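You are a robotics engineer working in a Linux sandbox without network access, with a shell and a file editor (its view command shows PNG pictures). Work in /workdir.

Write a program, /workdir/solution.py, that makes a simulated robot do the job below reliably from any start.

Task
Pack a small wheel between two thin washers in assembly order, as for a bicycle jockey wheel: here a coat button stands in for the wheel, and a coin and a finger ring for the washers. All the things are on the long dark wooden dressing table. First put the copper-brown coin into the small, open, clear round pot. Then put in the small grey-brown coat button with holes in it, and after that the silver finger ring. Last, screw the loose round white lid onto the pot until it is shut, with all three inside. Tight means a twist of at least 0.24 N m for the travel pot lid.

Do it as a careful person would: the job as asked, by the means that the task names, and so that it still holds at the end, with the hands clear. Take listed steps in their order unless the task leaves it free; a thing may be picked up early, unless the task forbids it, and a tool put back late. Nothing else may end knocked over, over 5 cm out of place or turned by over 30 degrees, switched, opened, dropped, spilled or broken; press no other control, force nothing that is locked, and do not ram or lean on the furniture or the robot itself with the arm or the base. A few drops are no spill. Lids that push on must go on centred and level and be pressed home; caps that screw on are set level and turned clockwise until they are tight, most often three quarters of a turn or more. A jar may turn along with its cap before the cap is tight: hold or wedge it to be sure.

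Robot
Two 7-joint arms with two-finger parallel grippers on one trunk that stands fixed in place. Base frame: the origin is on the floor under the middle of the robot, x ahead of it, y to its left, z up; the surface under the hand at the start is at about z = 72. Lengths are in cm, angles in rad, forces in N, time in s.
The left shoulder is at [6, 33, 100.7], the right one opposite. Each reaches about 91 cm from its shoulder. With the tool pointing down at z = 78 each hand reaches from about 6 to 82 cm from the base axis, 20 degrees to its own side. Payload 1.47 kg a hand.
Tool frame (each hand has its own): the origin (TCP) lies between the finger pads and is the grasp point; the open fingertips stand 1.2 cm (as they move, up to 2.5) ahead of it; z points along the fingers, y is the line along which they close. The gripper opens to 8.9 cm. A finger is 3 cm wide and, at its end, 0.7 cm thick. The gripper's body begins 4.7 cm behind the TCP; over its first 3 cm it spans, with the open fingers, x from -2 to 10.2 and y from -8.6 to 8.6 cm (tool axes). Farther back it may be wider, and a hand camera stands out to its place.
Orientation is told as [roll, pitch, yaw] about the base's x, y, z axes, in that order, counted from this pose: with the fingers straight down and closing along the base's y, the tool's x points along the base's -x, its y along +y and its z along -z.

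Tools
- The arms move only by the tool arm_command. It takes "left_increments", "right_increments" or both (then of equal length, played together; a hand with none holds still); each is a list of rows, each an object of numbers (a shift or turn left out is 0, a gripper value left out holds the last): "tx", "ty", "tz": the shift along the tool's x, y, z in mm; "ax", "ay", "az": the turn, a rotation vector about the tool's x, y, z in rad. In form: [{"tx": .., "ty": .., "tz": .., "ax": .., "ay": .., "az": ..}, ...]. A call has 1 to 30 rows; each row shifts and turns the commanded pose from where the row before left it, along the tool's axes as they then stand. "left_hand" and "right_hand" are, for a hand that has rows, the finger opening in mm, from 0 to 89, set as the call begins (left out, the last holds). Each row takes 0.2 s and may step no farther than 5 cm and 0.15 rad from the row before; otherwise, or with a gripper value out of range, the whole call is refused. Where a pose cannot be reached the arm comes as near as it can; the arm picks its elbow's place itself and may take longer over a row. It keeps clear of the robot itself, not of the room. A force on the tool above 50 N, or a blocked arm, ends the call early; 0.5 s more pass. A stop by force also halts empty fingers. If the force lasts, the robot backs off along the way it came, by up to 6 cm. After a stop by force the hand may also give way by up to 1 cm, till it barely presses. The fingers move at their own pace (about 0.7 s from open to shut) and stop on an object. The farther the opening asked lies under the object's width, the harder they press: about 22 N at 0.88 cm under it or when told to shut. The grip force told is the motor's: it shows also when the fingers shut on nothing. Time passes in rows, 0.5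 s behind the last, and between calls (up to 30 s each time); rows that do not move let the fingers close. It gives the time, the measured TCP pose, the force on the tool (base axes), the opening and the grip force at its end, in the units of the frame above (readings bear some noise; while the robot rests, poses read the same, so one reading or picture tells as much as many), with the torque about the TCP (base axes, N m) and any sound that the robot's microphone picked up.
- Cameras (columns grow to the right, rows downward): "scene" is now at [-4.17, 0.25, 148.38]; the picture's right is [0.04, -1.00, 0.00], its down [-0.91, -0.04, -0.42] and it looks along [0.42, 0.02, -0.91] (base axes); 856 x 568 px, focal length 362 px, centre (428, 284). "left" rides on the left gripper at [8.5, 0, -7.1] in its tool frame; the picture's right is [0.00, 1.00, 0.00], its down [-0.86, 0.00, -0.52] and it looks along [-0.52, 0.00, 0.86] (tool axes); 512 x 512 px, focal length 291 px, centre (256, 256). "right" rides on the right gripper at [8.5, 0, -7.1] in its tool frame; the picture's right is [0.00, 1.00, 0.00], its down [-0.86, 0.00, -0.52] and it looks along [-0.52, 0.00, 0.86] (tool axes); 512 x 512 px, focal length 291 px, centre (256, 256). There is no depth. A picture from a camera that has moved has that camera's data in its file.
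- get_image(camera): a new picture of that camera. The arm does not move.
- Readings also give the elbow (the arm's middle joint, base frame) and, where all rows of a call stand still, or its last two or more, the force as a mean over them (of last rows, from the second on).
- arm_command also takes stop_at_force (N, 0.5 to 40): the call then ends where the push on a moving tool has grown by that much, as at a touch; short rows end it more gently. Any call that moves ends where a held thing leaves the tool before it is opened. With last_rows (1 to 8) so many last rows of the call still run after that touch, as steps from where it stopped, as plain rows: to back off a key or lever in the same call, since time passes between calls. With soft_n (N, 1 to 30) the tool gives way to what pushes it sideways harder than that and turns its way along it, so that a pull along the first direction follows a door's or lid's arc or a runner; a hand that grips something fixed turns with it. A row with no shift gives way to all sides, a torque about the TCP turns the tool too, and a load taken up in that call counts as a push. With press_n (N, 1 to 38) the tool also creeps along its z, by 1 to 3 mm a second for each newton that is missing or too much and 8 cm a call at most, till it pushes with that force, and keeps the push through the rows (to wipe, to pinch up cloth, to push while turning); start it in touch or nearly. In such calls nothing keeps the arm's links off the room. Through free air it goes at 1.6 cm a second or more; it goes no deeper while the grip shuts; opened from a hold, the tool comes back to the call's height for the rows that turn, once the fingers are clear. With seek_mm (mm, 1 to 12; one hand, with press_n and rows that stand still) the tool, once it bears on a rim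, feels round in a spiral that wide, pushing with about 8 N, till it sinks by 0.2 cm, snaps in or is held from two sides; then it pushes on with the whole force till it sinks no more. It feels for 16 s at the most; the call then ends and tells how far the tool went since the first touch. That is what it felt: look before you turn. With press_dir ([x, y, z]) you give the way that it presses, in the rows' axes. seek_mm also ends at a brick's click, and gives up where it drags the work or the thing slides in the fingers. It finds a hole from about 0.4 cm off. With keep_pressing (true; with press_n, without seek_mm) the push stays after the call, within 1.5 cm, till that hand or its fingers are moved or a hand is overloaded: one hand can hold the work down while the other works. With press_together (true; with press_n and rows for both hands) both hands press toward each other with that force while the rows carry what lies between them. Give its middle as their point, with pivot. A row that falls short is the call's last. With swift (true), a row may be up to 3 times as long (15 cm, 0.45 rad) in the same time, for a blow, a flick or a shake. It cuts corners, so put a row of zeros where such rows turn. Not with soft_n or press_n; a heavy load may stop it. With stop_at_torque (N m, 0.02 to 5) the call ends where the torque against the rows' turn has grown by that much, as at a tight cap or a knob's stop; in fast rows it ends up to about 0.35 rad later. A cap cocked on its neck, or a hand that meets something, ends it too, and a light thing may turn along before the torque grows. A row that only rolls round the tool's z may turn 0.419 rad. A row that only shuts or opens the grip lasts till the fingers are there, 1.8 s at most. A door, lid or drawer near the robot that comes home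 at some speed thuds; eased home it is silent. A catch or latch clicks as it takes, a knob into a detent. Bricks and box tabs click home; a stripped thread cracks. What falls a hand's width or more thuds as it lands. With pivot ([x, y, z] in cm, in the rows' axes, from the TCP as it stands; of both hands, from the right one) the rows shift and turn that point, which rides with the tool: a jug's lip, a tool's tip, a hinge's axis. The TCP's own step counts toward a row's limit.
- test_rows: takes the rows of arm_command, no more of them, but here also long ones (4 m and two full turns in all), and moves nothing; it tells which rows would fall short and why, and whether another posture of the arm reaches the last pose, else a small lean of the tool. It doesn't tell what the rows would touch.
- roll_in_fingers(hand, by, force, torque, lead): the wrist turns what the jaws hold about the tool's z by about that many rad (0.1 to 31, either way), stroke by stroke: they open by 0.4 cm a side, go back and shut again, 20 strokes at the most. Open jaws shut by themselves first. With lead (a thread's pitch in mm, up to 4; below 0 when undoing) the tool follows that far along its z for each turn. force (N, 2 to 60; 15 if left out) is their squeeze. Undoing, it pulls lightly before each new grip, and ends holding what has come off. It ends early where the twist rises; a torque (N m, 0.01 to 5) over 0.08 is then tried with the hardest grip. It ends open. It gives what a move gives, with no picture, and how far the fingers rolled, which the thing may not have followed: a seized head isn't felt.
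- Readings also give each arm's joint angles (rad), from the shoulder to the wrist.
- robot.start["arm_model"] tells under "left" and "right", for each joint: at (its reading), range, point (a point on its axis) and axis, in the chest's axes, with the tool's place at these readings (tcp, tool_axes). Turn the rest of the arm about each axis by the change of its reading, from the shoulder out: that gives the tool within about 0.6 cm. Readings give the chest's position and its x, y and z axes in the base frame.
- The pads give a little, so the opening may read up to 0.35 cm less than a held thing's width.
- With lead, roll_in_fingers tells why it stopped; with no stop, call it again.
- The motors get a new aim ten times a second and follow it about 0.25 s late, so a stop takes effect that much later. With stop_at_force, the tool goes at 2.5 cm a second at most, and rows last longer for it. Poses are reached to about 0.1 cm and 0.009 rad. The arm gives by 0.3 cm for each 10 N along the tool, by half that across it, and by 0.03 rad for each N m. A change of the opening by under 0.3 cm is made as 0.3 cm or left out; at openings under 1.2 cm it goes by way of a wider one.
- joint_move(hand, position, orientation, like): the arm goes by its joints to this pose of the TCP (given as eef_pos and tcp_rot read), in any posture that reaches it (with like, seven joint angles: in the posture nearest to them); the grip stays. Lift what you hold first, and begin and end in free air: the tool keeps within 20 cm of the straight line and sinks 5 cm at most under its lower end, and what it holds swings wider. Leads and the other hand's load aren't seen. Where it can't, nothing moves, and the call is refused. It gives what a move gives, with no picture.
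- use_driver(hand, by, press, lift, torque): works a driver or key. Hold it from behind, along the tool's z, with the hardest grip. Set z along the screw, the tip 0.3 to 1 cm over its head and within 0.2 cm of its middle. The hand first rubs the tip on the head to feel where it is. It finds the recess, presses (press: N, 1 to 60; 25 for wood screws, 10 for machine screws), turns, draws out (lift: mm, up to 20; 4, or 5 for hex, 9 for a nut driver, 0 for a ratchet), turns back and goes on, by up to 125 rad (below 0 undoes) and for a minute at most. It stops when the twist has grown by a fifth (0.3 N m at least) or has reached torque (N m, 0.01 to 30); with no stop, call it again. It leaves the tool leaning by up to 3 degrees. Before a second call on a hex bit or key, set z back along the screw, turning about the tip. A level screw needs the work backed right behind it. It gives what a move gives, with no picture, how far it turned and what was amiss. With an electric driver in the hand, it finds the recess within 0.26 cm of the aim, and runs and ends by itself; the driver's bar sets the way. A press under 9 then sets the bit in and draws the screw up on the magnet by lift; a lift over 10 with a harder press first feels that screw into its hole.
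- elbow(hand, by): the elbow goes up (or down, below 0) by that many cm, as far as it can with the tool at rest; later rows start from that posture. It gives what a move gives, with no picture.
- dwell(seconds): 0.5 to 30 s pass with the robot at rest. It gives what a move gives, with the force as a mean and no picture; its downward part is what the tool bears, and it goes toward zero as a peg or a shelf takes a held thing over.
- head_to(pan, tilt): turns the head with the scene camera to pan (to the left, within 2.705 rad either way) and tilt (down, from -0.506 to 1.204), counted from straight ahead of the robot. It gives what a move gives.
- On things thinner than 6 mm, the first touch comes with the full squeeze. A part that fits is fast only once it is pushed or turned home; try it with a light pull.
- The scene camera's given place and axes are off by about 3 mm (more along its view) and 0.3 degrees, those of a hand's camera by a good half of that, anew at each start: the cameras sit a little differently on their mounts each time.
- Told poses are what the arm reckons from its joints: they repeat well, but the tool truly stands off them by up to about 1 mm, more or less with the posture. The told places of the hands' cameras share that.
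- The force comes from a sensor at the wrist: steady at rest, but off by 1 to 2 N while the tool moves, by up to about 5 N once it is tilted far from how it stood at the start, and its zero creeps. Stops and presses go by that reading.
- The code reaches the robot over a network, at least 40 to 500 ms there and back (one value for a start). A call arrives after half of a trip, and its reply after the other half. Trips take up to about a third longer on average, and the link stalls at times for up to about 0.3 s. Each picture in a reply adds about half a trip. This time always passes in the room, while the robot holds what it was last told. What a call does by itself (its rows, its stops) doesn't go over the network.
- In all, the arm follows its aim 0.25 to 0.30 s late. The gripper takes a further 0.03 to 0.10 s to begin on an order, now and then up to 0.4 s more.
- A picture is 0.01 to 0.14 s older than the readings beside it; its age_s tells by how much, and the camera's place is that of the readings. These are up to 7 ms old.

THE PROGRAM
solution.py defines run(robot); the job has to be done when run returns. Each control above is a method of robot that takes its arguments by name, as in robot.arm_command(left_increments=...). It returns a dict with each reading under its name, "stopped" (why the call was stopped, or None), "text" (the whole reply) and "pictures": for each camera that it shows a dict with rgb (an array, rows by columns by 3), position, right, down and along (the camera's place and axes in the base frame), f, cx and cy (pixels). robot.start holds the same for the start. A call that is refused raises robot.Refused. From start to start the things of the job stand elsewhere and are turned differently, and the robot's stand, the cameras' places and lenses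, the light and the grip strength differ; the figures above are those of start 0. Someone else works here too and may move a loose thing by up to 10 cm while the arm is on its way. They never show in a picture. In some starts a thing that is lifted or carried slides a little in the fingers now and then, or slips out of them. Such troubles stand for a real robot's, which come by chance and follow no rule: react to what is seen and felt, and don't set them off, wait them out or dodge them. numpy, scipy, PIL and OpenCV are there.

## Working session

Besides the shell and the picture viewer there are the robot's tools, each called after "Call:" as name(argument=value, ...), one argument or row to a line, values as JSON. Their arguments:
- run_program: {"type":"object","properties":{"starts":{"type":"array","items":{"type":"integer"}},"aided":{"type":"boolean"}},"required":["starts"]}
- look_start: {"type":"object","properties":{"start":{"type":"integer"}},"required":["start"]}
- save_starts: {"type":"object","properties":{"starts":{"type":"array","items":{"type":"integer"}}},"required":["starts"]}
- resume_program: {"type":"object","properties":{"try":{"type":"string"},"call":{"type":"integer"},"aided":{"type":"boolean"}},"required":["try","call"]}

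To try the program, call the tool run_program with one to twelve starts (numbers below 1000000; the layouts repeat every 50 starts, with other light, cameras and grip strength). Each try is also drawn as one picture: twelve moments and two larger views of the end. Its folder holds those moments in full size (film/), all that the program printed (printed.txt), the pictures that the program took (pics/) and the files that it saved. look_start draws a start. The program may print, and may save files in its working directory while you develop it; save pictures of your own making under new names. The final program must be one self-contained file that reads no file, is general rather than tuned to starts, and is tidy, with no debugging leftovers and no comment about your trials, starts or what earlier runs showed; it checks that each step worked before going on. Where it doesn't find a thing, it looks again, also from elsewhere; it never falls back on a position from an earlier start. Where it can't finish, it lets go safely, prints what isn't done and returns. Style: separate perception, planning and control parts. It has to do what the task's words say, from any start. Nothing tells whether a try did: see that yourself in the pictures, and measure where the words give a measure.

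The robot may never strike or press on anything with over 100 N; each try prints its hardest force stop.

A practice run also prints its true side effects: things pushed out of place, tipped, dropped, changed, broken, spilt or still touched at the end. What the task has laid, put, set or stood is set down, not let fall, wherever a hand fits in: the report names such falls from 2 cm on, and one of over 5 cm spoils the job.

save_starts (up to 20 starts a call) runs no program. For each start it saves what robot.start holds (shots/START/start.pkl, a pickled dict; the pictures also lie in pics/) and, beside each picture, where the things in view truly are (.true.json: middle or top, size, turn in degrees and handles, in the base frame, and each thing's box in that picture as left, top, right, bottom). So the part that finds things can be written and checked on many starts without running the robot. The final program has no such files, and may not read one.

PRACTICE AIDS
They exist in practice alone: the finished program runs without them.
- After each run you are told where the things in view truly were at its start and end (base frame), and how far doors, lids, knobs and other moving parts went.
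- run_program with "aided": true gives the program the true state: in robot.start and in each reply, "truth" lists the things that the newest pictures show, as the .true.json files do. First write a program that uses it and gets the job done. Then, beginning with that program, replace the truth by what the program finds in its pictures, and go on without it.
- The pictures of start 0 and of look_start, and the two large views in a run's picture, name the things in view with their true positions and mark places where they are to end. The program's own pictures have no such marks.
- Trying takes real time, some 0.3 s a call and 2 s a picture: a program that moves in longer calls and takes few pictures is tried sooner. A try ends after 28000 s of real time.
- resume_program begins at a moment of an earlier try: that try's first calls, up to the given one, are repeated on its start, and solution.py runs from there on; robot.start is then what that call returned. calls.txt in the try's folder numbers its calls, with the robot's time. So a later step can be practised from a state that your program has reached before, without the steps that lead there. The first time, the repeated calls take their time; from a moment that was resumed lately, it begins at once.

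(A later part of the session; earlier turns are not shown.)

View /tmp/m.png

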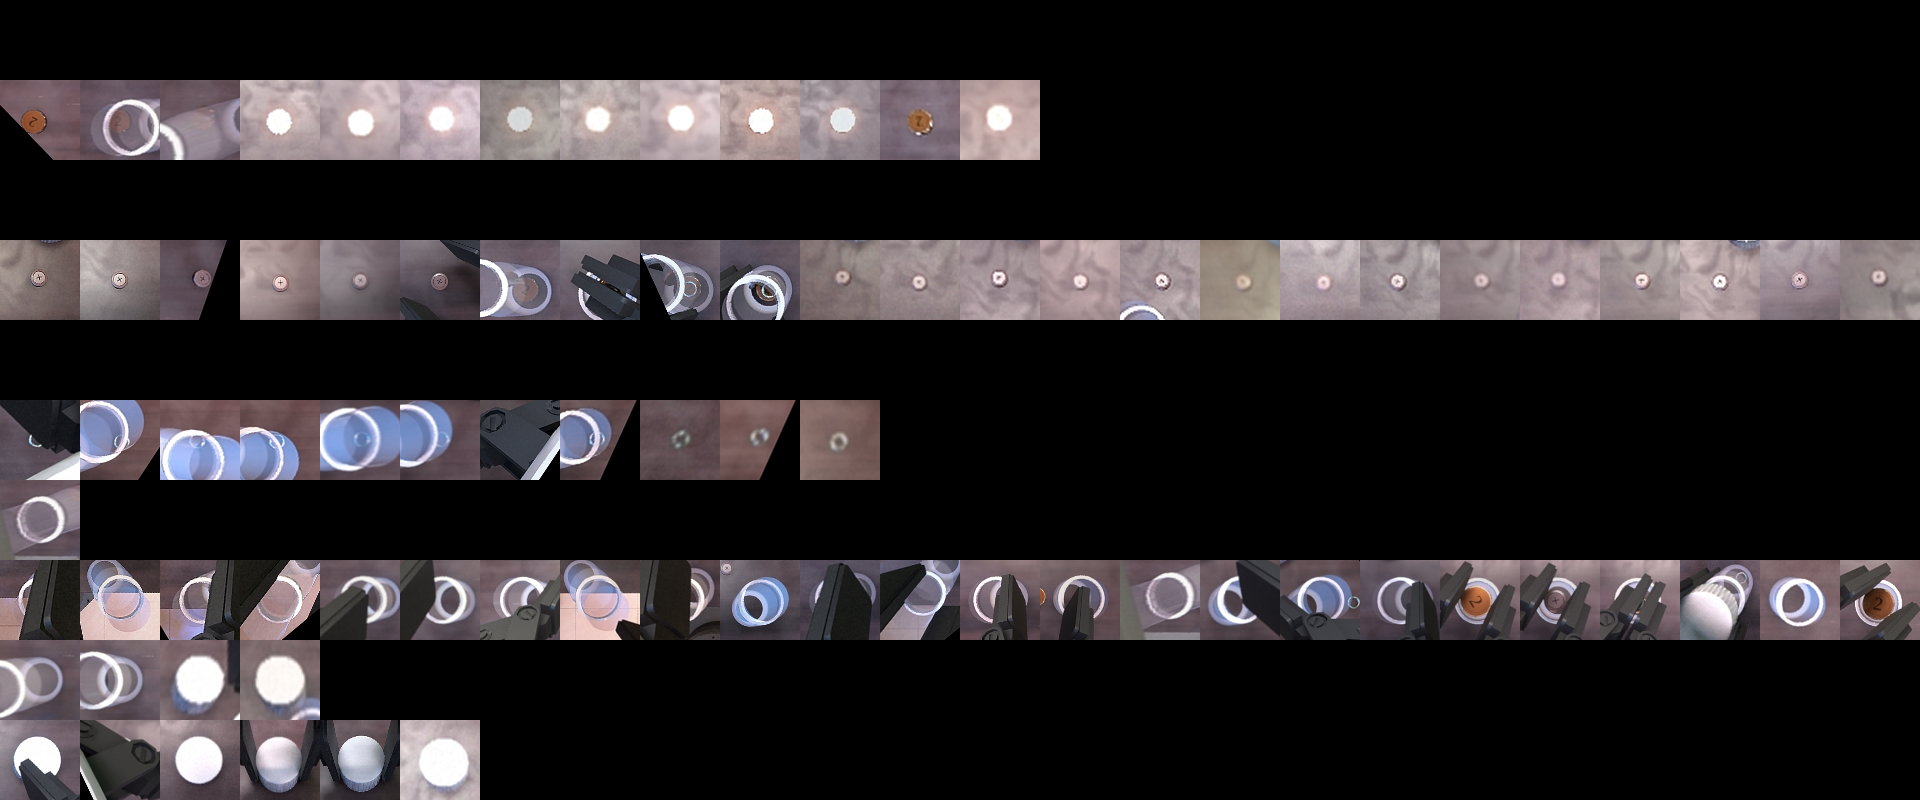

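```bash
cd /workdir && cat src/a_head.py
```

```text
"""Put a coin, a button and a ring into a small pot, in that order, and screw its lid on tight.

Lengths are in cm, angles in rad, forces in N and torques in N m, all in the robot's base frame.
"""
from collections import namedtuple

import cv2
import numpy as np
from scipy import ndimage
from scipy.spatial.transform import Rotation

# ======================================================================================
# The things and the robot
# ======================================================================================

TABLE = 72.0
UP = np.array([0.0, 0.0, 1.0])

# From above each thing shows as a circle, filled ("disc") or not ("hoop"), at some height over its
# foot. In a mix of log red, green and blue it is brighter than the table by contrast or more.
Circle = namedtuple("Circle", "shape radius height mix contrast")
Thing = namedtuple("Thing", "name radius height circle")
COIN = Thing("coin", 1.2, 0.2, Circle("disc", 1.2, 0.2, (1.3, 0.0, -0.4), 0.14))
BUTTON = Thing("button", 0.9, 0.35, Circle("disc", 0.86, 0.3, (1.0, 0.0, 0.0), 0.11))
RING = Thing("ring", 0.8, 0.2, Circle("hoop", 0.69, 0.15, (-0.3, 1.3, 0.0), 0.15))
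POT = Thing("pot", 2.45, 6.2, Circle("hoop", 2.18, 5.0, (0.5, 0.5, 0.0), 0.08))
LID = Thing("lid", 2.35, 1.5, Circle("disc", 2.37, 1.5, (0.8, 0.4, -0.2), 0.25))
CONTENTS = (COIN, BUTTON, RING)
THINGS = CONTENTS + (POT, LID)

POT_RIM = TABLE + POT.height
LID_SEATED = TABLE + 5.33  # the lid's lower edge when it rests on the start of the thread
TIGHT = 0.24

SHOULDERS = {"left": np.array([6.0, 33.0]), "right": np.array([6.0, -33.0])}
SIDE = {"left": 1, "right": -1}
FINGER_CORNER = np.array([-1.5, 0.0, 2.5])  # tool frame; the corner away from the camera


class Setback(Exception):
    """A step did not work out; it may be tried again."""


class Pose(namedtuple("Pose", "position yaw pitch")):
    """A tool pose. The yaw is not wrapped, so it also tells which way the wrist is wound.

    At pitch 0 the fingers point straight down; a positive pitch raises the hand's camera.
    """

    @property
    def axes(self):
        turn = Rotation.from_euler("yz", [self.pitch, self.yaw]).as_matrix()
        return turn @ np.diag([-1.0, 1.0, -1.0])

    @classmethod
    def placing(cls, tool_point, place, yaw, pitch):
        """The pose that puts a point of the tool at a place."""
        return cls(place - cls(None, yaw, pitch).axes @ tool_point, yaw, pitch)

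    def shifted(self, shift):
        return self._replace(position=self.position + shift)

    def raised(self, height):
        return self.shifted(height * UP)

    def at_height(self, z):
        return self.raised(z - self.position[2])

    def turned(self, angle):
        return self._replace(yaw=self.yaw + angle)


def point(xy, z):
    return np.array([xy[0], xy[1], z])


def heading(angle):
    return np.array([np.cos(angle), np.sin(angle), 0.0])


def distance(a, b):
    """The distance between two places, seen from above."""
    return float(np.hypot(a[0] - b[0], a[1] - b[1]))
```

```bash
cd /workdir && cat src/b_sight.py
```

```text
# ======================================================================================
# Perception
# ======================================================================================

class View:
    """A picture and the place it was taken from."""

    def __init__(self, picture, correction=(0.0, 0.0, 0.0)):
        self.origin = np.array(picture["position"], float) + correction
        self.axes = np.array([picture["right"], picture["down"], picture["along"]], float)
        self.focal = picture["f"]
        self.centre = np.array([picture["cx"], picture["cy"]]) - 0.5
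        self.image = np.log(np.asarray(picture["rgb"], np.float32) + 20)

    def sample(self, x, y, z):
        """The log colours at a grid of points; NaN outside the picture."""
        offsets = np.stack(np.broadcast_arrays(x, y, z), -1) - self.origin
        seen = offsets @ self.axes.T
        pixels = self.centre + self.focal * seen[..., :2] / np.maximum(seen[..., 2:], 1e-3)
        pixels = np.clip(pixels, -9, 9999).astype(np.float32)
        return cv2.remap(self.image, pixels, None, cv2.INTER_LINEAR, borderValue=(np.nan,) * 3)

    def polar(self, place, z, radii, spokes=48):
        """The log colours along spokes round a place, as [spoke, radius, colour]."""
        angles = np.arange(spokes)[:, None] * 2 * np.pi / spokes
        return self.sample(place[0] + radii * np.cos(angles), place[1] + radii * np.sin(angles), z)


def rim_contrast(circle, brightness_at):
    """How well a spoke fits the circle, given its brightness as a function of the radius."""
    r, step = circle.radius, 0.17 + 0.07 * circle.radius
    if circle.shape == "disc":
        inside = np.maximum(brightness_at(r - step), brightness_at(r - 0.55 * step))
        return inside - np.maximum(brightness_at(r + step), brightness_at(r + 2 * step))
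    return brightness_at(r) - np.maximum(brightness_at(r - 1.3 * step), brightness_at(r + 1.3 * step))


def circle_candidates(view, circle, z, near, within, hidden):
    """The places where such a circle may lie; a share of it may be hidden."""
    cell = min(circle.radius / 9, 0.15)
    border = int((1.2 * circle.radius + 0.5) / cell)
    steps = np.arange(-int(within / cell) - border, int(within / cell) + border + 1) * cell
    top = view.sample(near[0] + steps[:, None], near[1] + steps[None, :], z) @ np.float32(circle.mix)
    top = cv2.GaussianBlur(top, (3, 3), 0.7)
    size = len(steps) - 2 * border

    def spoke(angle):
        def brightness_at(radius):
            i, j = border + np.rint(radius / cell * heading(angle)[:2]).astype(int)
            return top[i:i + size, j:j + size]
        return np.nan_to_num(rim_contrast(circle, brightness_at), nan=0.0)

    spokes = np.array([spoke(angle) for angle in np.arange(16) * np.pi / 8])
    score = np.partition(spokes, int(16 * hidden), axis=0)[int(16 * hidden)]
    peaks = np.argwhere((score > circle.contrast / 2) & (score == ndimage.maximum_filter(score, 9)))
    peaks = sorted(peaks, key=lambda peak: -score[tuple(peak)])[:40]
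    return [np.asarray(near[:2]) + steps[border + peak] for peak in peaks]


def fit_circle(view, circle, z, place):
    """Fit a circle to the rim as each spoke shows it: its middle, radius and share of the spokes."""
    step = 0.02
    radii = circle.radius + np.arange(-30, 31) * step
    for _ in range(3):
        spokes = view.polar(place, z, radii) @ circle.mix
        if circle.shape == "disc":
            response = -ndimage.gaussian_filter1d(np.exp(spokes), 0.07 / step, order=1, mode="nearest")
        else:
            response = -ndimage.gaussian_filter1d(np.exp(spokes), (0.06 + 0.04 * circle.radius) / step, order=2,
                                                  mode="nearest")
        response = np.nan_to_num(response, nan=0.0) * np.exp(-0.5 * ((radii - circle.radius) / 0.4) ** 2)
        rim = radii[response.argmax(1)]
        clear = response.max(1) > 0.25 * np.quantile(response.max(1), 0.75)
        if clear.sum() < 12:
            return None
        angles = np.arange(len(rim)) * 2 * np.pi / len(rim)
        model = np.stack([np.cos(angles), np.sin(angles), np.ones_like(angles)], 1)
        fit = np.array([0.0, 0.0, np.median(rim[clear])])
        for tolerance in (0.2, 0.1, 0.06, 0.06):
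            weight = clear / (1 + ((rim - model @ fit) / tolerance) ** 2)
            fit = np.linalg.lstsq(model * weight[:, None], rim * weight, rcond=None)[0]
        place = place + fit[:2]
    return place, fit[2], np.mean(clear & (abs(rim - model @ fit) < 0.1))


def looks_right(view, thing, z, place):
    """Whether plain table top lies round a circle, and its face is filled or not as it should be."""
    circle = thing.circle
    around = view.polar(place, z, circle.radius + np.linspace(0.5, 1.6, 8)).reshape(-1, 3)
    around = around[~np.isnan(around[:, 0])]
    table = np.median(around, axis=0)
    plain = np.median(abs(around - table).max(axis=1)) < 0.15 + 0.04 * thing.height
    face = np.nanmedian(view.polar(place, z, circle.radius * np.linspace(0.2, 0.6, 5)), axis=(0, 1)) - table
    filled = face @ circle.mix > 0.8 * circle.contrast
    too_blue = face[2] - face[0] > (0.33 if thing is not BUTTON else 0.05)
    return plain and not too_blue and filled == (circle.shape == "disc")


def find(view, thing, near, within, hidden=0.2, foot=TABLE):
    """Where a picture shows the thing within some distance of a place, or None."""
    circle, z = thing.circle, foot + thing.circle.height
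    best, best_quality = None, 0.0
    for candidate in circle_candidates(view, circle, z, near, within, hidden):
        fit = fit_circle(view, circle, z, candidate)
        if fit is None:
            continue
        place, radius, share = fit
        spokes = rim_contrast(circle, lambda r: view.polar(place, z, np.array([r]))[:, 0] @ circle.mix)
        contrast = np.quantile(np.nan_to_num(spokes), hidden)
        fits = abs(radius - circle.radius) < 0.12 and share > 0.97 - hidden and contrast > circle.contrast
        if fits and share * contrast > best_quality and (thing is POT or looks_right(view, thing, z, place)):
            best, best_quality = place, share * contrast
    return best


def camera_offset(sightings, z):
    """How far a hand's camera sits off its told place, in tool axes, and how well that fits.

    Each sighting is (view, tool axes, place) of one and the same circle at height z.
    """
    rows, places = [np.hstack([0.05 * np.eye(3), np.zeros((3, 2))])], [np.zeros(3)]
    for view, axes, place in sightings:
        slope = (place - view.origin[:2]) / (z - view.origin[2])
        rows.append(np.hstack([np.outer(slope, axes[2]) - axes[:2], np.eye(2)]))
        places.append(place)
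    rows, places = np.vstack(rows), np.concatenate(places)
    solution = np.linalg.lstsq(rows, places, rcond=None)[0]
    return solution[:3], abs(rows @ solution - places).max()
```

```bash
cd /workdir && cat dev/arm0.py dev/x1.py
```

```text
import time, json
def between(a, b, step, turn):
    n = max(1, int(np.ceil(np.linalg.norm(b.position - a.position) / step)), int(np.ceil(np.hypot(b.yaw - a.yaw, b.pitch - a.pitch) / turn)))
    return [Pose(*(x + (y - x) * k / n for x, y in zip(a, b))) for k in range(1, n + 1)]
class Arm:
    def __init__(s, robot, L, side): s.r = robot; s.L = L; s.side = side; s.wound = 0.0
    def rd(s, k): return s.L[f"{s.side}_{k}"]
    @property
    def axes(s): return Rotation.from_euler('xyz', s.rd('tcp_rot')).as_matrix() @ np.diag([-1., 1, -1])
    @property
    def pose(s):
        A = s.axes; yaw = np.arctan2(-A[0, 1], A[1, 1])
        return Pose(np.array(s.rd('eef_pos'), float), yaw + 2 * np.pi * np.round((s.wound - yaw) / (2 * np.pi)), np.arcsin(A[2, 0]))
    def rows(s, way, step=4.0, turn=0.14):
        last = s.pose; p, A = last.position, s.axes; out = []
        for goal in way:
            for q in between(last, goal, step, turn):
                t = A.T @ (q.position - p) * 10; a = Rotation.from_matrix(A.T @ q.axes).as_rotvec()
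                out.append(dict(zip(('tx', 'ty', 'tz', 'ax', 'ay', 'az'), map(float, (*t, *a))))); p, A = q.position, q.axes
            last = goal
        return out
    def cmd(s, rows, gap=None, **kw):
        if gap is not None: kw[s.side + '_hand'] = gap * 10.0
        kw[s.side + '_increments'] = rows
        rep = s.r.arm_command(**kw); s.L.update(rep); return rep['stopped']
    def move(s, *way, gap=None, step=4.0, **kw):
        rows = s.rows(way, step); st = None; t0 = s.L['time']
        for i in range(0, len(rows), 18):
            st = s.cmd(rows[i:i + 18], gap, **kw); s.wound = s.pose.yaw
            if st: break
        e = np.linalg.norm(s.pose.position - way[-1].position)
        if e > 0.3 and not kw or st and not kw: print("   ! move", s.side, round(e, 2), st, s.rd("joint angles"))
        return st
    def grip(s, gap): return s.cmd([{}], gap)
    def test(s, *way):
        rep = s.r.test_rows(**{s.side + '_increments': s.rows(way, 30, 0.7)}); return rep
import time, json
def between(a, b, step, turn):
    n = max(1, int(np.ceil(np.linalg.norm(b.position - a.position) / step)), int(np.ceil(np.hypot(b.yaw - a.yaw, b.pitch - a.pitch) / turn)))
    return [Pose(*(x + (y - x) * k / n for x, y in zip(a, b))) for k in range(1, n + 1)]
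class Arm:
    def __init__(s, robot, L, side): s.r = robot; s.L = L; s.side = side; s.wound = 0.0
    def rd(s, k): return s.L[f"{s.side}_{k}"]
    @property
    def axes(s): return Rotation.from_euler('xyz', s.rd('tcp_rot')).as_matrix() @ np.diag([-1., 1, -1])
    @property
    def pose(s):
        A = s.axes; yaw = np.arctan2(-A[0, 1], A[1, 1])
        return Pose(np.array(s.rd('eef_pos'), float), yaw + 2 * np.pi * np.round((s.wound - yaw) / (2 * np.pi)), np.arcsin(A[2, 0]))
    def rows(s, way, step=4.0, turn=0.14):
        last = s.pose; p, A = last.position, s.axes; out = []
        for goal in way:
            for q in between(last, goal, step, turn):
                t = A.T @ (q.position - p) * 10; a = Rotation.from_matrix(A.T @ q.axes).as_rotvec()
                out.append(dict(zip(('tx', 'ty', 'tz', 'ax', 'ay', 'az'), map(float, (*t, *a))))); p, A = q.position, q.axes
            last = goal
        return out
    def cmd(s, rows, gap=None, **kw):
        if gap is not None: kw[s.side + '_hand'] = gap * 10.0
        kw[s.side + '_increments'] = rows
        rep = s.r.arm_command(**kw); s.L.update(rep); return rep['stopped']
    def move(s, *way, gap=None, step=4.0, **kw):
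        rows = s.rows(way, step); st = None; t0 = s.L['time']
        for i in range(0, len(rows), 18):
            st = s.cmd(rows[i:i + 18], gap, **kw); s.wound = s.pose.yaw
            if st: break
        e = np.linalg.norm(s.pose.position - way[-1].position)
        if e > 0.2 and not kw or st and not kw or s.L['time'] - t0 > 1.5 + 0.3 * len(rows) and not kw: print('   ! move', s.side, round(e, 2), st, len(rows), round(s.L['time'] - t0, 1), s.rd('joint angles'))
        return st
    def grip(s, gap): return s.cmd([{}], gap)
    def test(s, *way):
        rep = s.r.test_rows(**{s.side + '_increments': s.rows(way, 30, 0.7)}); return rep
def run(robot):
    L = dict(robot.start); T = {}; n = [0]
    names = {'coin': COIN, 'coat button': BUTTON, 'finger ring': RING, 'travel pot': POT, 'travel pot lid': LID}
    def tr(th):
        for t in L.get('truth') or []:
            if t['name'] in names: T[names[t['name']]] = t
        return np.array(T[th]['centre'])
    def look(a, tag):
        rep = robot.get_image(camera=a.side); L.update(rep); p = rep['pictures'][a.side]; tr(COIN) if COIN in T else None
        nm = f"v{n[0]:02d}_{tag}"; n[0] += 1
        cv2.imwrite(nm + '.png', p['rgb'][..., ::-1])
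        d = {k: (np.array(v).tolist()) for k, v in p.items() if k != 'rgb'}; d['truth'] = [t for t in rep['truth'] if t['name'] in names]; d['tcp'] = a.pose.position.tolist(); d['axes'] = a.axes.tolist(); d['gap'] = a.rd('finger_gap'); d['side'] = a.side
        json.dump(d, open(nm + '.json', 'w'))
    for t in L['truth']:
        if t['name'] in names: T[names[t['name']]] = t
    A = {h: Arm(robot, L, h) for h in ('left', 'right')}; left, right = A['left'], A['right']
    def nat(a, xy):
        d = xy[:2] - SHOULDERS[a.side]; return np.arctan2(d[1], d[0]) + SIDE[a.side] * np.pi
    def park(a): a.move(a.pose.at_height(max(90, a.pose.position[2])), a.pose._replace(position=np.array([40, SIDE[a.side] * 36, 98.])))
    def calib(a, th):
        c = tr(th); P = Pose(point(c, TABLE + th.circle_height + 11.5), 0., 0.)
        a.move(P.shifted([8.5, 0, 2]), gap=8.9); look(a, 'cal0_' + th.name)
        a.move(P); look(a, 'cal1_' + th.name); a.move(P.turned(SIDE[a.side] * 1.6)); look(a, 'cal2_' + th.name)
    for a in (right, left):
        xy = np.array([54., SIDE[a.side] * 14]); a.move(Pose(point(xy, 94), nat(a, xy) - SIDE[a.side] * 0.4, 0.55), gap=8.9); look(a, 'survey'); park(a)
    print({t.name: tr(t)[:2].tolist() for t in THINGS})
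    rep = left.test(left.pose.raised(2)); print({k: v for k, v in rep.items() if k not in L}, rep['text'][:200])
    for th in CONTENTS:
        c, pot = tr(th), tr(POT)
        a = left if th is COIN or distance(pot, SHOULDERS['right']) > 78 else right
        b = right if a is left else left
        if distance(b.pose.position, [40, SIDE[b.side] * 36]) > 3: park(b)
        for att in range(3):
            c = tr(th); pot = tr(POT); y0 = nat(a, c)
            for dy in (-0.4, 0, 0.4, -0.8, 0.8, -1.2, 1.2, -1.6, 1.6):
                yaw = y0 + dy * SIDE[a.side]; fw = -heading(yaw); d = pot - c; f = d @ fw; lat = abs(np.cross(fw, d)[2])
                if not (-13 < f < 0 and lat < 11) and not (lat < 6 and 0 <= f < 4): break
            G = Pose.placing(FINGER_CORNER, point(c, TABLE), yaw, 0.8)
            a.move(G.raised(10), gap=5); look(a, 'high_' + th.name)
            if distance(tr(th), c) > 1: print('  moved', th.name, c, tr(th)); continue
            a.move(G.raised(2)); look(a, 'low_' + th.name)
            if distance(tr(th), c) > 1: print('  moved late', th.name, c, tr(th)); a.move(G.raised(10)); continue
            gap = 1.3 if th is RING else 2 * th.radius + 0.8
            if th is RING: G = G.shifted(G.axes[:, 1] * 0.985)
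            a.move(G.raised(0.5), gap=gap); a.move(G.raised(0.5))
            a.move(G.raised(-0.4), step=0.1, stop_at_force=2); z = a.pose.position[2] - G.position[2]; lat = (a.pose.position - G.position) @ G.axes[:, 1]
            a.move(a.pose.raised(-0.12)); a.grip(0); g0 = a.rd('finger_gap')
            st = a.move(G.raised(9), step=1.5); print(th.name, a.side, f'dy {dy} z {z:.2f} lat {lat:.2f}', g0, a.rd('finger_gap'), st, 't', L['time'])
            if a.rd('finger_gap') < 0.12: look(a, 'miss'); continue
            for k in range(3):
                pot = tr(POT); yaw = nat(a, pot) - 0.4 * SIDE[a.side]
                D = Pose.placing(FINGER_CORNER, point(pot, POT_RIM + 0.3), yaw, 0.8)
                if th is RING: D = D.shifted(D.axes[:, 1] * 0.7)
                st = a.move(D.raised(2.5), step=3); look(a, 'over_' + th.name)
                if st or distance(tr(POT), pot) < 0.5: break
                print('  pot moved', pot, tr(POT))
            if a.rd('finger_gap') < 0.12: print('  lost', st, tr(th), T[th]['tilt']); continue
            st = a.move(D, step=0.5, stop_at_force=3); a.grip(gap); a.move(D.raised(2.5), gap=7); look(a, 'in_' + th.name)
            print('  dropped', (tr(th) - tr(POT)).round(1), T[th]['tilt'], st); break
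    park(right)
    home = pot = tr(POT); lid = tr(LID)
    def holdpose(c, hy, p=0.68): return Pose.placing(np.array([-1.5, 0, 2.3]), point(c, TABLE + 0.45 + 3 * np.sin(p)) + 0.6 * heading(hy), hy + 2 * np.pi, -p)
    hy = -1.0; H = holdpose(pot, hy); back = -heading(hy) * 6
    left.move(Pose(point(pot, 92) + back, H.yaw, 0.)); look(left, 'prehold')
    left.move(H.shifted(back).raised(10), gap=7); look(left, 'prehold2')
    st = left.move(H.shifted(back).raised(0.6)); look(left, 'prehold3'); left.move(H.shifted(back).raised(-0.8), step=0.1, stop_at_force=2); print('holder touch', left.pose.position[2] - H.position[2])
    left.move(H.shifted(back).raised(0.1), H); left.grip(0); print('held', left.rd('finger_gap'), left.rd('joint angles'), left.rd('contact_force'))
    H0 = H
    if distance(pot, SHOULDERS['right']) > 65 or distance(pot, lid) < 11:
        work = np.array([lid[0] - 8, lid[1] + 11]); H = holdpose(work, hy)
        st = left.move(H0.raised(0.7), H.raised(0.7), step=1.5); left.move(H.raised(-0.4), step=0.1, stop_at_force=2); print('carried', st, left.pose.position[2] - H.position[2], left.rd('finger_gap'), tr(POT), T[POT]['tilt'])
        left.grip(5.6); left.move(H); left.grip(0)
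    a = right; a.move(Pose(point(lid, 92), 0., 0.), gap=8.9); calib(a, LID); lid = tr(LID)
    G = Pose(point(lid, TABLE + 0.5 + 2.33), 0., 0.)
    a.move(G.raised(10), gap=6.2); look(a, 'lidV'); lid2 = tr(LID)
    if distance(lid, lid2) > 0.3: print('lid moved', lid, lid2); G = Pose(point(lid2, TABLE + 0.5 + 2.33), 0., 0.); a.move(G.raised(10))
    a.move(G.raised(0.5), step=2); a.move(G); a.grip(0); look(a, 'lidgrip'); print('lid', a.rd('finger_gap'), 't', L['time'])
    S = Pose(point(tr(POT), LID_SEATED + 0.5 + 2.33), hy - np.pi + 0.3, 0.)
    st = a.move(G.at_height(84), S.at_height(88.5), step=2); look(a, 'potV'); print('over', st, a.rd('finger_gap'), tr(LID), T[LID]['tilt'])
    if a.rd('finger_gap') < 4: return
    rng = np.random.default_rng(int(lid[0] * 100 + pot[0] * 10)); off = heading(rng.uniform(0, 7)) * rng.uniform(0.1, 0.35)
    S = S._replace(position=point(tr(POT), S.position[2]) + off)
    a.move(S.raised(1.5), step=2); look(a, 'lidover'); look(left, 'lidover_l')
    def show(tag): print(tag, (a.pose.position - S.position + off).round(2), 'F', a.rd('contact_force'), 'M', a.rd('moment')[2], left.rd('moment')[2], a.rd('finger_gap'), (tr(LID) - tr(POT)).round(1), T[LID]['yaw'], T[LID]['tilt'], T[POT]['yaw'], str(L['stopped'])[:90])
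    a.move(S.raised(-0.5), step=0.1, stop_at_force=3); show(f'touch {off.round(2)}')
    if a.pose.position[2] > S.position[2] + 0.3:
        a.cmd([{}] * 2, press_n=10, seek_mm=4); show('seek'); print(L['text'][-400:])
    if a.pose.position[2] > S.position[2] + 0.3: return
    for k in range(11):
        P = a.pose; a.cmd([{'az': 0.1}] * 6, press_n=5, stop_at_torque=0.4); show(f'turn {k}')
        if L['stopped']: break
        Q = a.pose; a.grip(5.3); a.move(Q._replace(yaw=S.yaw, pitch=0.)); a.grip(0)
    L.update(robot.dwell(seconds=0.5)); show('dwell'); a.grip(5.6); show('open'); a.move(S.raised(8)); look(a, 'done'); park(a)
    if H is not H0:
        st = left.move(H.raised(0.7), H0.raised(0.7), step=1.5); left.move(H0.raised(-0.4), step=0.1, stop_at_force=2); print('back', st)
    left.grip(7); left.move(H0.shifted(back).raised(0.5), H0.shifted(back).raised(14)); print('end', L['time'], home, tr(POT))
```

```bash
cd /workdir && cat dev/x4.py; echo ------; cat dev/x2.py; echo -----; cat dev/ev3.py; echo ----; cat dev/data.py; echo ---; cat dev/ev2.py; ls runs | tail -30; ls; cat build.sh
```

```text
def run(robot):
    L = dict(robot.start); T = {}; n = [0]
    names = {'coin': COIN, 'coat button': BUTTON, 'finger ring': RING, 'travel pot': POT, 'travel pot lid': LID}
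    def tr(th):
        for t in L.get('truth') or []:
            if t['name'] in names:
                k = names[t['name']]
                if k in T and distance(T[k]['centre'], t['centre']) > 0.4: print('MOVED', k.name, T[k]['centre'], t['centre'], L['time'])
                T[k] = t
        return np.array(T[th]['centre'])
    def look(a, tag):
        rep = robot.get_image(camera=a.side); L.update(rep); p = rep['pictures'][a.side]; tr(COIN)
        nm = f"v{n[0]:02d}_{tag}"; n[0] += 1
        cv2.imwrite(nm + '.png', p['rgb'][..., ::-1])
        d = {k: (np.array(v).tolist()) for k, v in p.items() if k != 'rgb'}; d['truth'] = [t for t in rep['truth'] if t['name'] in names]; d['tcp'] = a.pose.position.tolist(); d['axes'] = a.axes.tolist(); d['gap'] = a.rd('finger_gap'); d['side'] = a.side
        json.dump(d, open(nm + '.json', 'w'))
    tr(COIN)
    A = {h: Arm(robot, L, h) for h in ('left', 'right')}; left, right = A['left'], A['right']
    def phi(a, xy): d = xy[:2] - SHOULDERS[a.side]; return np.arctan2(d[1], d[0])
    def nat(a, xy): return phi(a, xy) + SIDE[a.side] * np.pi
    def jm(a, P, like=None):
        s = SIDE[a.side]; f = phi(a, P.position)
        like = like or [-s * f, 0.5, 0, 2.2, 0, 1 - 2 * P.pitch, s * (P.yaw - f) - np.pi]
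        rpy = Rotation.from_matrix(P.axes @ np.diag([-1., 1, -1])).as_euler('xyz')
        try: L.update(robot.joint_move(hand=a.side, position=P.position.tolist(), orientation=rpy.tolist(), like=[float(x) for x in like])); a.wound = P.yaw
        except robot.Refused as e: print('REFUSED', a.side, P, e); return False
        return True
    def park(a): xy = np.array([48., SIDE[a.side] * 37]); jm(a, Pose(point(xy, 94), nat(a, xy), 0.55))
    def calib(a, th):
        c = tr(th); P = Pose(point(c, 84.5), phi(a, c) + SIDE[a.side] * 0.7, 0.)
        jm(a, P.at_height(90)); a.move(P); look(a, 'cal0_' + th.name)
        P = P.turned(SIDE[a.side] * 1.6); a.move(P); look(a, 'cal1_' + th.name)
        a.move(P.shifted(P.axes[:, 0] * -7)); look(a, 'cal2_' + th.name); a.move(a.pose.at_height(90))
    def visit(a, th):
        c = tr(th); G = Pose.placing(FINGER_CORNER, point(c, TABLE), nat(a, c), 0.8)
        jm(a, G.raised(16)); look(a, 'high_' + th.name); c = tr(th); G = Pose.placing(FINGER_CORNER, point(c, TABLE), nat(a, c), 0.8)
        low = 2 if distance(c, tr(POT)) > 13 else 8
        a.move(G.raised(low), gap=5); look(a, 'low_' + th.name); a.move(G.raised(16), gap=8.9)
    for a in (right, left): xy = np.array([52., SIDE[a.side] * 17]); jm(a, Pose(point(xy, 92), nat(a, xy), 0.55)); look(a, 'survey')
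    park(right); calib(left, COIN); visit(left, COIN); park(left)
    calib(right, BUTTON); visit(right, BUTTON); visit(right, RING)
    c = tr(LID); jm(right, Pose(point(c, 90), -4.45, 0.)); right.move(Pose(point(c, 83), -4.45, 0.)); look(right, 'lidV')
    print('end', L['time'])
------
def run(robot):
    L = dict(robot.start); T = {}
    names = {'coin': COIN, 'coat button': BUTTON, 'finger ring': RING, 'travel pot': POT, 'travel pot lid': LID}
    def tr(th):
        for t in L.get('truth') or []:
            if t['name'] in names: T[names[t['name']]] = t
        return np.array(T[th]['centre'])
    tr(COIN)
    A = {h: Arm(robot, L, h) for h in ('left', 'right')}; left, right = A['left'], A['right']
    def phi(a, xy): d = xy[:2] - SHOULDERS[a.side]; return np.arctan2(d[1], d[0])
    def jm(a, P, like=None):
        s = SIDE[a.side]; f = phi(a, P.position); t0 = L['time']
        like = like or [-s * f, 0.5, 0, 2.2, 0, 1 - 2 * P.pitch, s * (P.yaw - f) - np.pi]
        rpy = Rotation.from_matrix(P.axes @ np.diag([-1., 1, -1])).as_euler('xyz')
        L.update(robot.joint_move(hand=a.side, position=P.position.tolist(), orientation=rpy.tolist(), like=[float(x) for x in like])); a.wound = P.yaw
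        print('jm', round(L['time'] - t0, 1), round(np.linalg.norm(a.pose.position - P.position), 2), a.rd('joint angles'), L['stopped'])
    if tr(POT)[0] < 50:
        a = left; xy = np.array([50., 28]); hy = phi(a, xy) - 0.8
        jm(a, Pose(point(xy, 90), hy + 2 * np.pi, -0.8), [-phi(a, xy), .55, 0, 2.1, 1.6, .6, .7]); a.grip(4.9)
        for p in (0.75, 0.85, 0.95, 1.1):
            H = Pose.placing(np.array([1.5, 0, 2.3]), point(xy, TABLE), hy + 2 * np.pi, -p)
            a.move(H.raised(6)); a.move(H.raised(-0.4), step=0.15, stop_at_force=2); z = a.pose.position[2] - H.position[2]
            a.move(a.pose.raised(-0.15)); F = np.array(a.rd('contact_force')); M = np.array(a.rd('moment'))
            print('pitch', p, 'touch', round(z, 2), F, M, a.rd('joint angles')); a.move(H.raised(6))
        a.move(H.raised(18))
        a = right; lid = tr(LID); G = Pose(point(lid, TABLE + 0.5 + 2.33), 0., 0.)
        jm(a, G.raised(14)); a.move(G.raised(0.5), gap=6); a.move(G); a.grip(0)
        def sh(t): print(t, (a.pose.position - G.position).round(2), a.rd('contact_force'), a.rd('finger_gap'), a.rd('joint angles'))
        sh('grip')
        for k in range(2):
            a.cmd([{'az': 0.1}] * 5, press_n=5); sh('turn'); Q = a.pose; a.grip(5.4); sh('open'); a.move(Q._replace(yaw=0.)); sh('back'); a.cmd([{}]); sh('wait'); a.move(G); sh('G'); a.grip(0); sh('grip')
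        for k in range(2):
            a.move(a.pose.raised(-0.12)); sh('push'); a.cmd([{'az': 0.1}] * 5); sh('turn'); Q = a.pose; a.grip(5.4); sh('open'); a.move(Q._replace(yaw=0.)); sh('back'); a.grip(0); sh('grip')
        a.grip(6); a.move(G.raised(14)); return
    a = right; th = BUTTON; first = True
    for var in ('a', 'b', 'c', 'd', 'a', 'b', 'c', 'd', 'a', 'b', 'c', 'd'):
        c = tr(th)
        if T[th]['tilt'] % 180 > 20 or c[2] < 71: break
        yaw = phi(a, c) - np.pi; pitch = 0.8
        G = Pose.placing(FINGER_CORNER, point(c, TABLE), yaw, pitch)
        if var == 'd': G = G.shifted(-heading(yaw) * -0.25)
        if first: jm(a, G.raised(14)); L.update(robot.get_image(camera='right'))
        a.move(G.raised(0.5), gap=2.6); a.move(G.raised(-0.4), step=0.1, stop_at_force=2); a.move(a.pose.raised(-0.12)); a.grip(1.55 if var == 'c' else 0)
        if first: print(a.rd('joint angles'))
        first = False
        D = Pose.placing(FINGER_CORNER, np.array([52, -22 + 10, 78.]), yaw, pitch); a.move(G.raised(6), D, step=2); c0 = tr(th); t0 = T[th]['tilt']; g = a.rd('finger_gap')
        a.grip(8.9 if var == 'b' else 2.6); a.cmd([{}] * 2)
        print(var, g, t0, '->', (tr(th) - c0).round(1), T[th]['tilt'])
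-----
import sys; sys.path.insert(0,'dev')
from data import *
exec(open('src/a_head.py').read()+open('src/b_sight.py').read())
np.set_printoptions(precision=2,suppress=True,linewidth=200)
TH={t.name:t for t in THINGS}
def midline(d,v):
    A=np.array(d['axes']); p=np.array(d['tcp']); g=d['gap']/2
    ys=np.arange(-30,110)*.01+g; best=[]
    for sh in np.arange(-50,51)*.01:
        o=[]
        for sgn in (1,-1):
            P=p+(np.array([1.5,0,1.6])[None,None]+np.linspace(-.8,.5,14)[:,None,None]*[0,0,1]+(sgn*ys+sh)[None,:,None]*[0,1,0])@A.T
            o.append(np.clip(ndimage.gaussian_filter1d(v.sample(P[...,0],P[...,1],P[...,2])[...,0],3,order=1),0,None))
        best.append((o[0]*o[1]).sum())
    return (np.argmax(best)-50)*.01
for r in sorted(glob.glob('runs/018*')):
    r=r[5:]
    for n in ('coin','button'):
        th=TH[n]; S=[]
        for p in runs(r,'cal?_'+n):
            d=load(p); v=View(d); s=find(v,th,d['T'][n]['centre'],2)
            if s is not None: S.append((v,np.array(d['axes']),s))
        off,res=camera_offset(S,TABLE+th.circle.height); o=[]
        for tag in (['low_coin'] if n=='coin' else ['low_button','low_ring','lidV']):
            d=load(runs(r,tag)[0]); A=np.array(d['axes']); t=TH[tag[4:] if 'low' in tag else 'lid']; c=np.array(d['T'][t.name]['centre'])
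            f=[find(View(d,k*A@off),t,c,2) for k in (0,1)]; fw=np.cross(A[:,1],UP)[:2]
            o.append(f"{t.name} "+(' '.join(f"({(x-c[:2])@fw:+.2f},{(x-c[:2])@A[:2,1]:+.2f})" for x in f if x is not None)))
            if tag in('low_coin','low_ring'): o.append(f"mid {midline(d,View(d)):+.2f} -> {midline(d,View(d,A@off)):+.2f}")
        print(r[4:],len(S),off,round(res,3),' | '.join(o))
----
import json, glob, numpy as np, cv2, os
NAMES = {'coin': 'coin', 'coat button': 'button', 'finger ring': 'ring', 'travel pot': 'pot', 'travel pot lid': 'lid'}
def load(path):
    d = json.load(open(path + '.json'))
    if 'truth' not in d: d['truth'] = json.load(open(path + '.true.json'))['things']
    d['rgb'] = cv2.imread(path + '.png')[..., ::-1].copy(); d['path'] = path
    d['T'] = {NAMES[t['name']]: t for t in d['truth'] if t['name'] in NAMES}
    return d
def starts(): return [p[:-4] for s in sorted(os.listdir('shots'), key=int) for p in sorted(glob.glob(f'shots/{s}/pics/000_*.png')) if 'scene' not in p]
def runs(pat='*', tag='*'): return [p[:-4] for p in sorted(glob.glob(f'runs/{pat}/v[0-9]*_{tag}.png'))]
def top(d, xy, z, half, n):
    g = np.linspace(-half, half, n); X, Y = np.meshgrid(g, g)
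    P = np.stack([xy[0] - Y, xy[1] - X, np.full_like(X, z)], -1) - d['position']; w = P @ np.array(d['along'])
    u = d['cx'] - .5 + d['f'] * (P @ np.array(d['right'])) / w; v = d['cy'] - .5 + d['f'] * (P @ np.array(d['down'])) / w
    return cv2.remap(d['rgb'], u.astype('f4'), v.astype('f4'), cv2.INTER_CUBIC)
def sheet(name, ims, cols):
    ims = list(ims) + [np.zeros_like(ims[0])] * (-len(ims) % cols)
    cv2.imwrite(name, np.vstack([np.hstack(ims[i:i + cols]) for i in range(0, len(ims), cols)])[..., ::-1])
---
import sys, time; sys.path.insert(0,'dev')
from data import *
exec(open('src/a_head.py').read()+open('src/b_sight.py').read())
np.set_printoptions(precision=2,suppress=True,linewidth=200)
import warnings; warnings.simplefilter('ignore')
P=[p for a in sys.argv[1:] for p in (starts() if a=='s' else runs(a))]
R={t.name:[0,[],[]] for t in THINGS}; t0=time.time()
for p in P:
    d=load(p); v=View(d)
    if v.axes[2,2]>-.7 or 'hold' in p or '_l' in p[-3:]: continue
    for th in THINGS:
        z=TABLE+th.circle.height; t=d['T'].get(th.name); s=find(v,th,[57,4],36)
        if s is not None and t and distance(s,t['centre'])<1: R[th.name][0]+=1; continue
        if s is not None: R[th.name][1].append((p,s))
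        if t and t['foot_top_z'][0]<72.1 and not np.isnan(v.polar(t['centre'],z,np.array([th.radius*1.3]))).any(): R[th.name][2].append((p,t['centre']))
print((time.time()-t0)/len(P)); ims=[]
for th in THINGS:
    g,b,m=R[th.name]; print(th.name,g,'false',len(b),'missed',len(m),[(x[0][5:],x[1].round(1).tolist()) for x in b[:5]])
    for l in (b,m):
        l=[top(load(p),c,TABLE+th.circle.height,4,80) for p,c in l[::max(1,len(l)//24)][:24]]; ims+=l+[np.zeros((80,80,3),'u1')]*(24-len(l))
sheet('/tmp/m.png',ims,24)
004_start9
005_start9
006_start9
007_start9
008_start9
009_start18
010_start14
010_start3
011_start14
011_start3
012_start18
012_start9
013_start18
013_start9
014_start18
014_start9
015_start21
015_start9
016_start18
016_start3
017_start21
017_start35
018_start50
018_start51
018_start57
018_start58
018_start60
018_start67
018_start75
018_start79
dev
mos.py
pics
runs
shots
solution.py
src
start0
tab.py
viz.pycat: build.sh: No such file or directory
```

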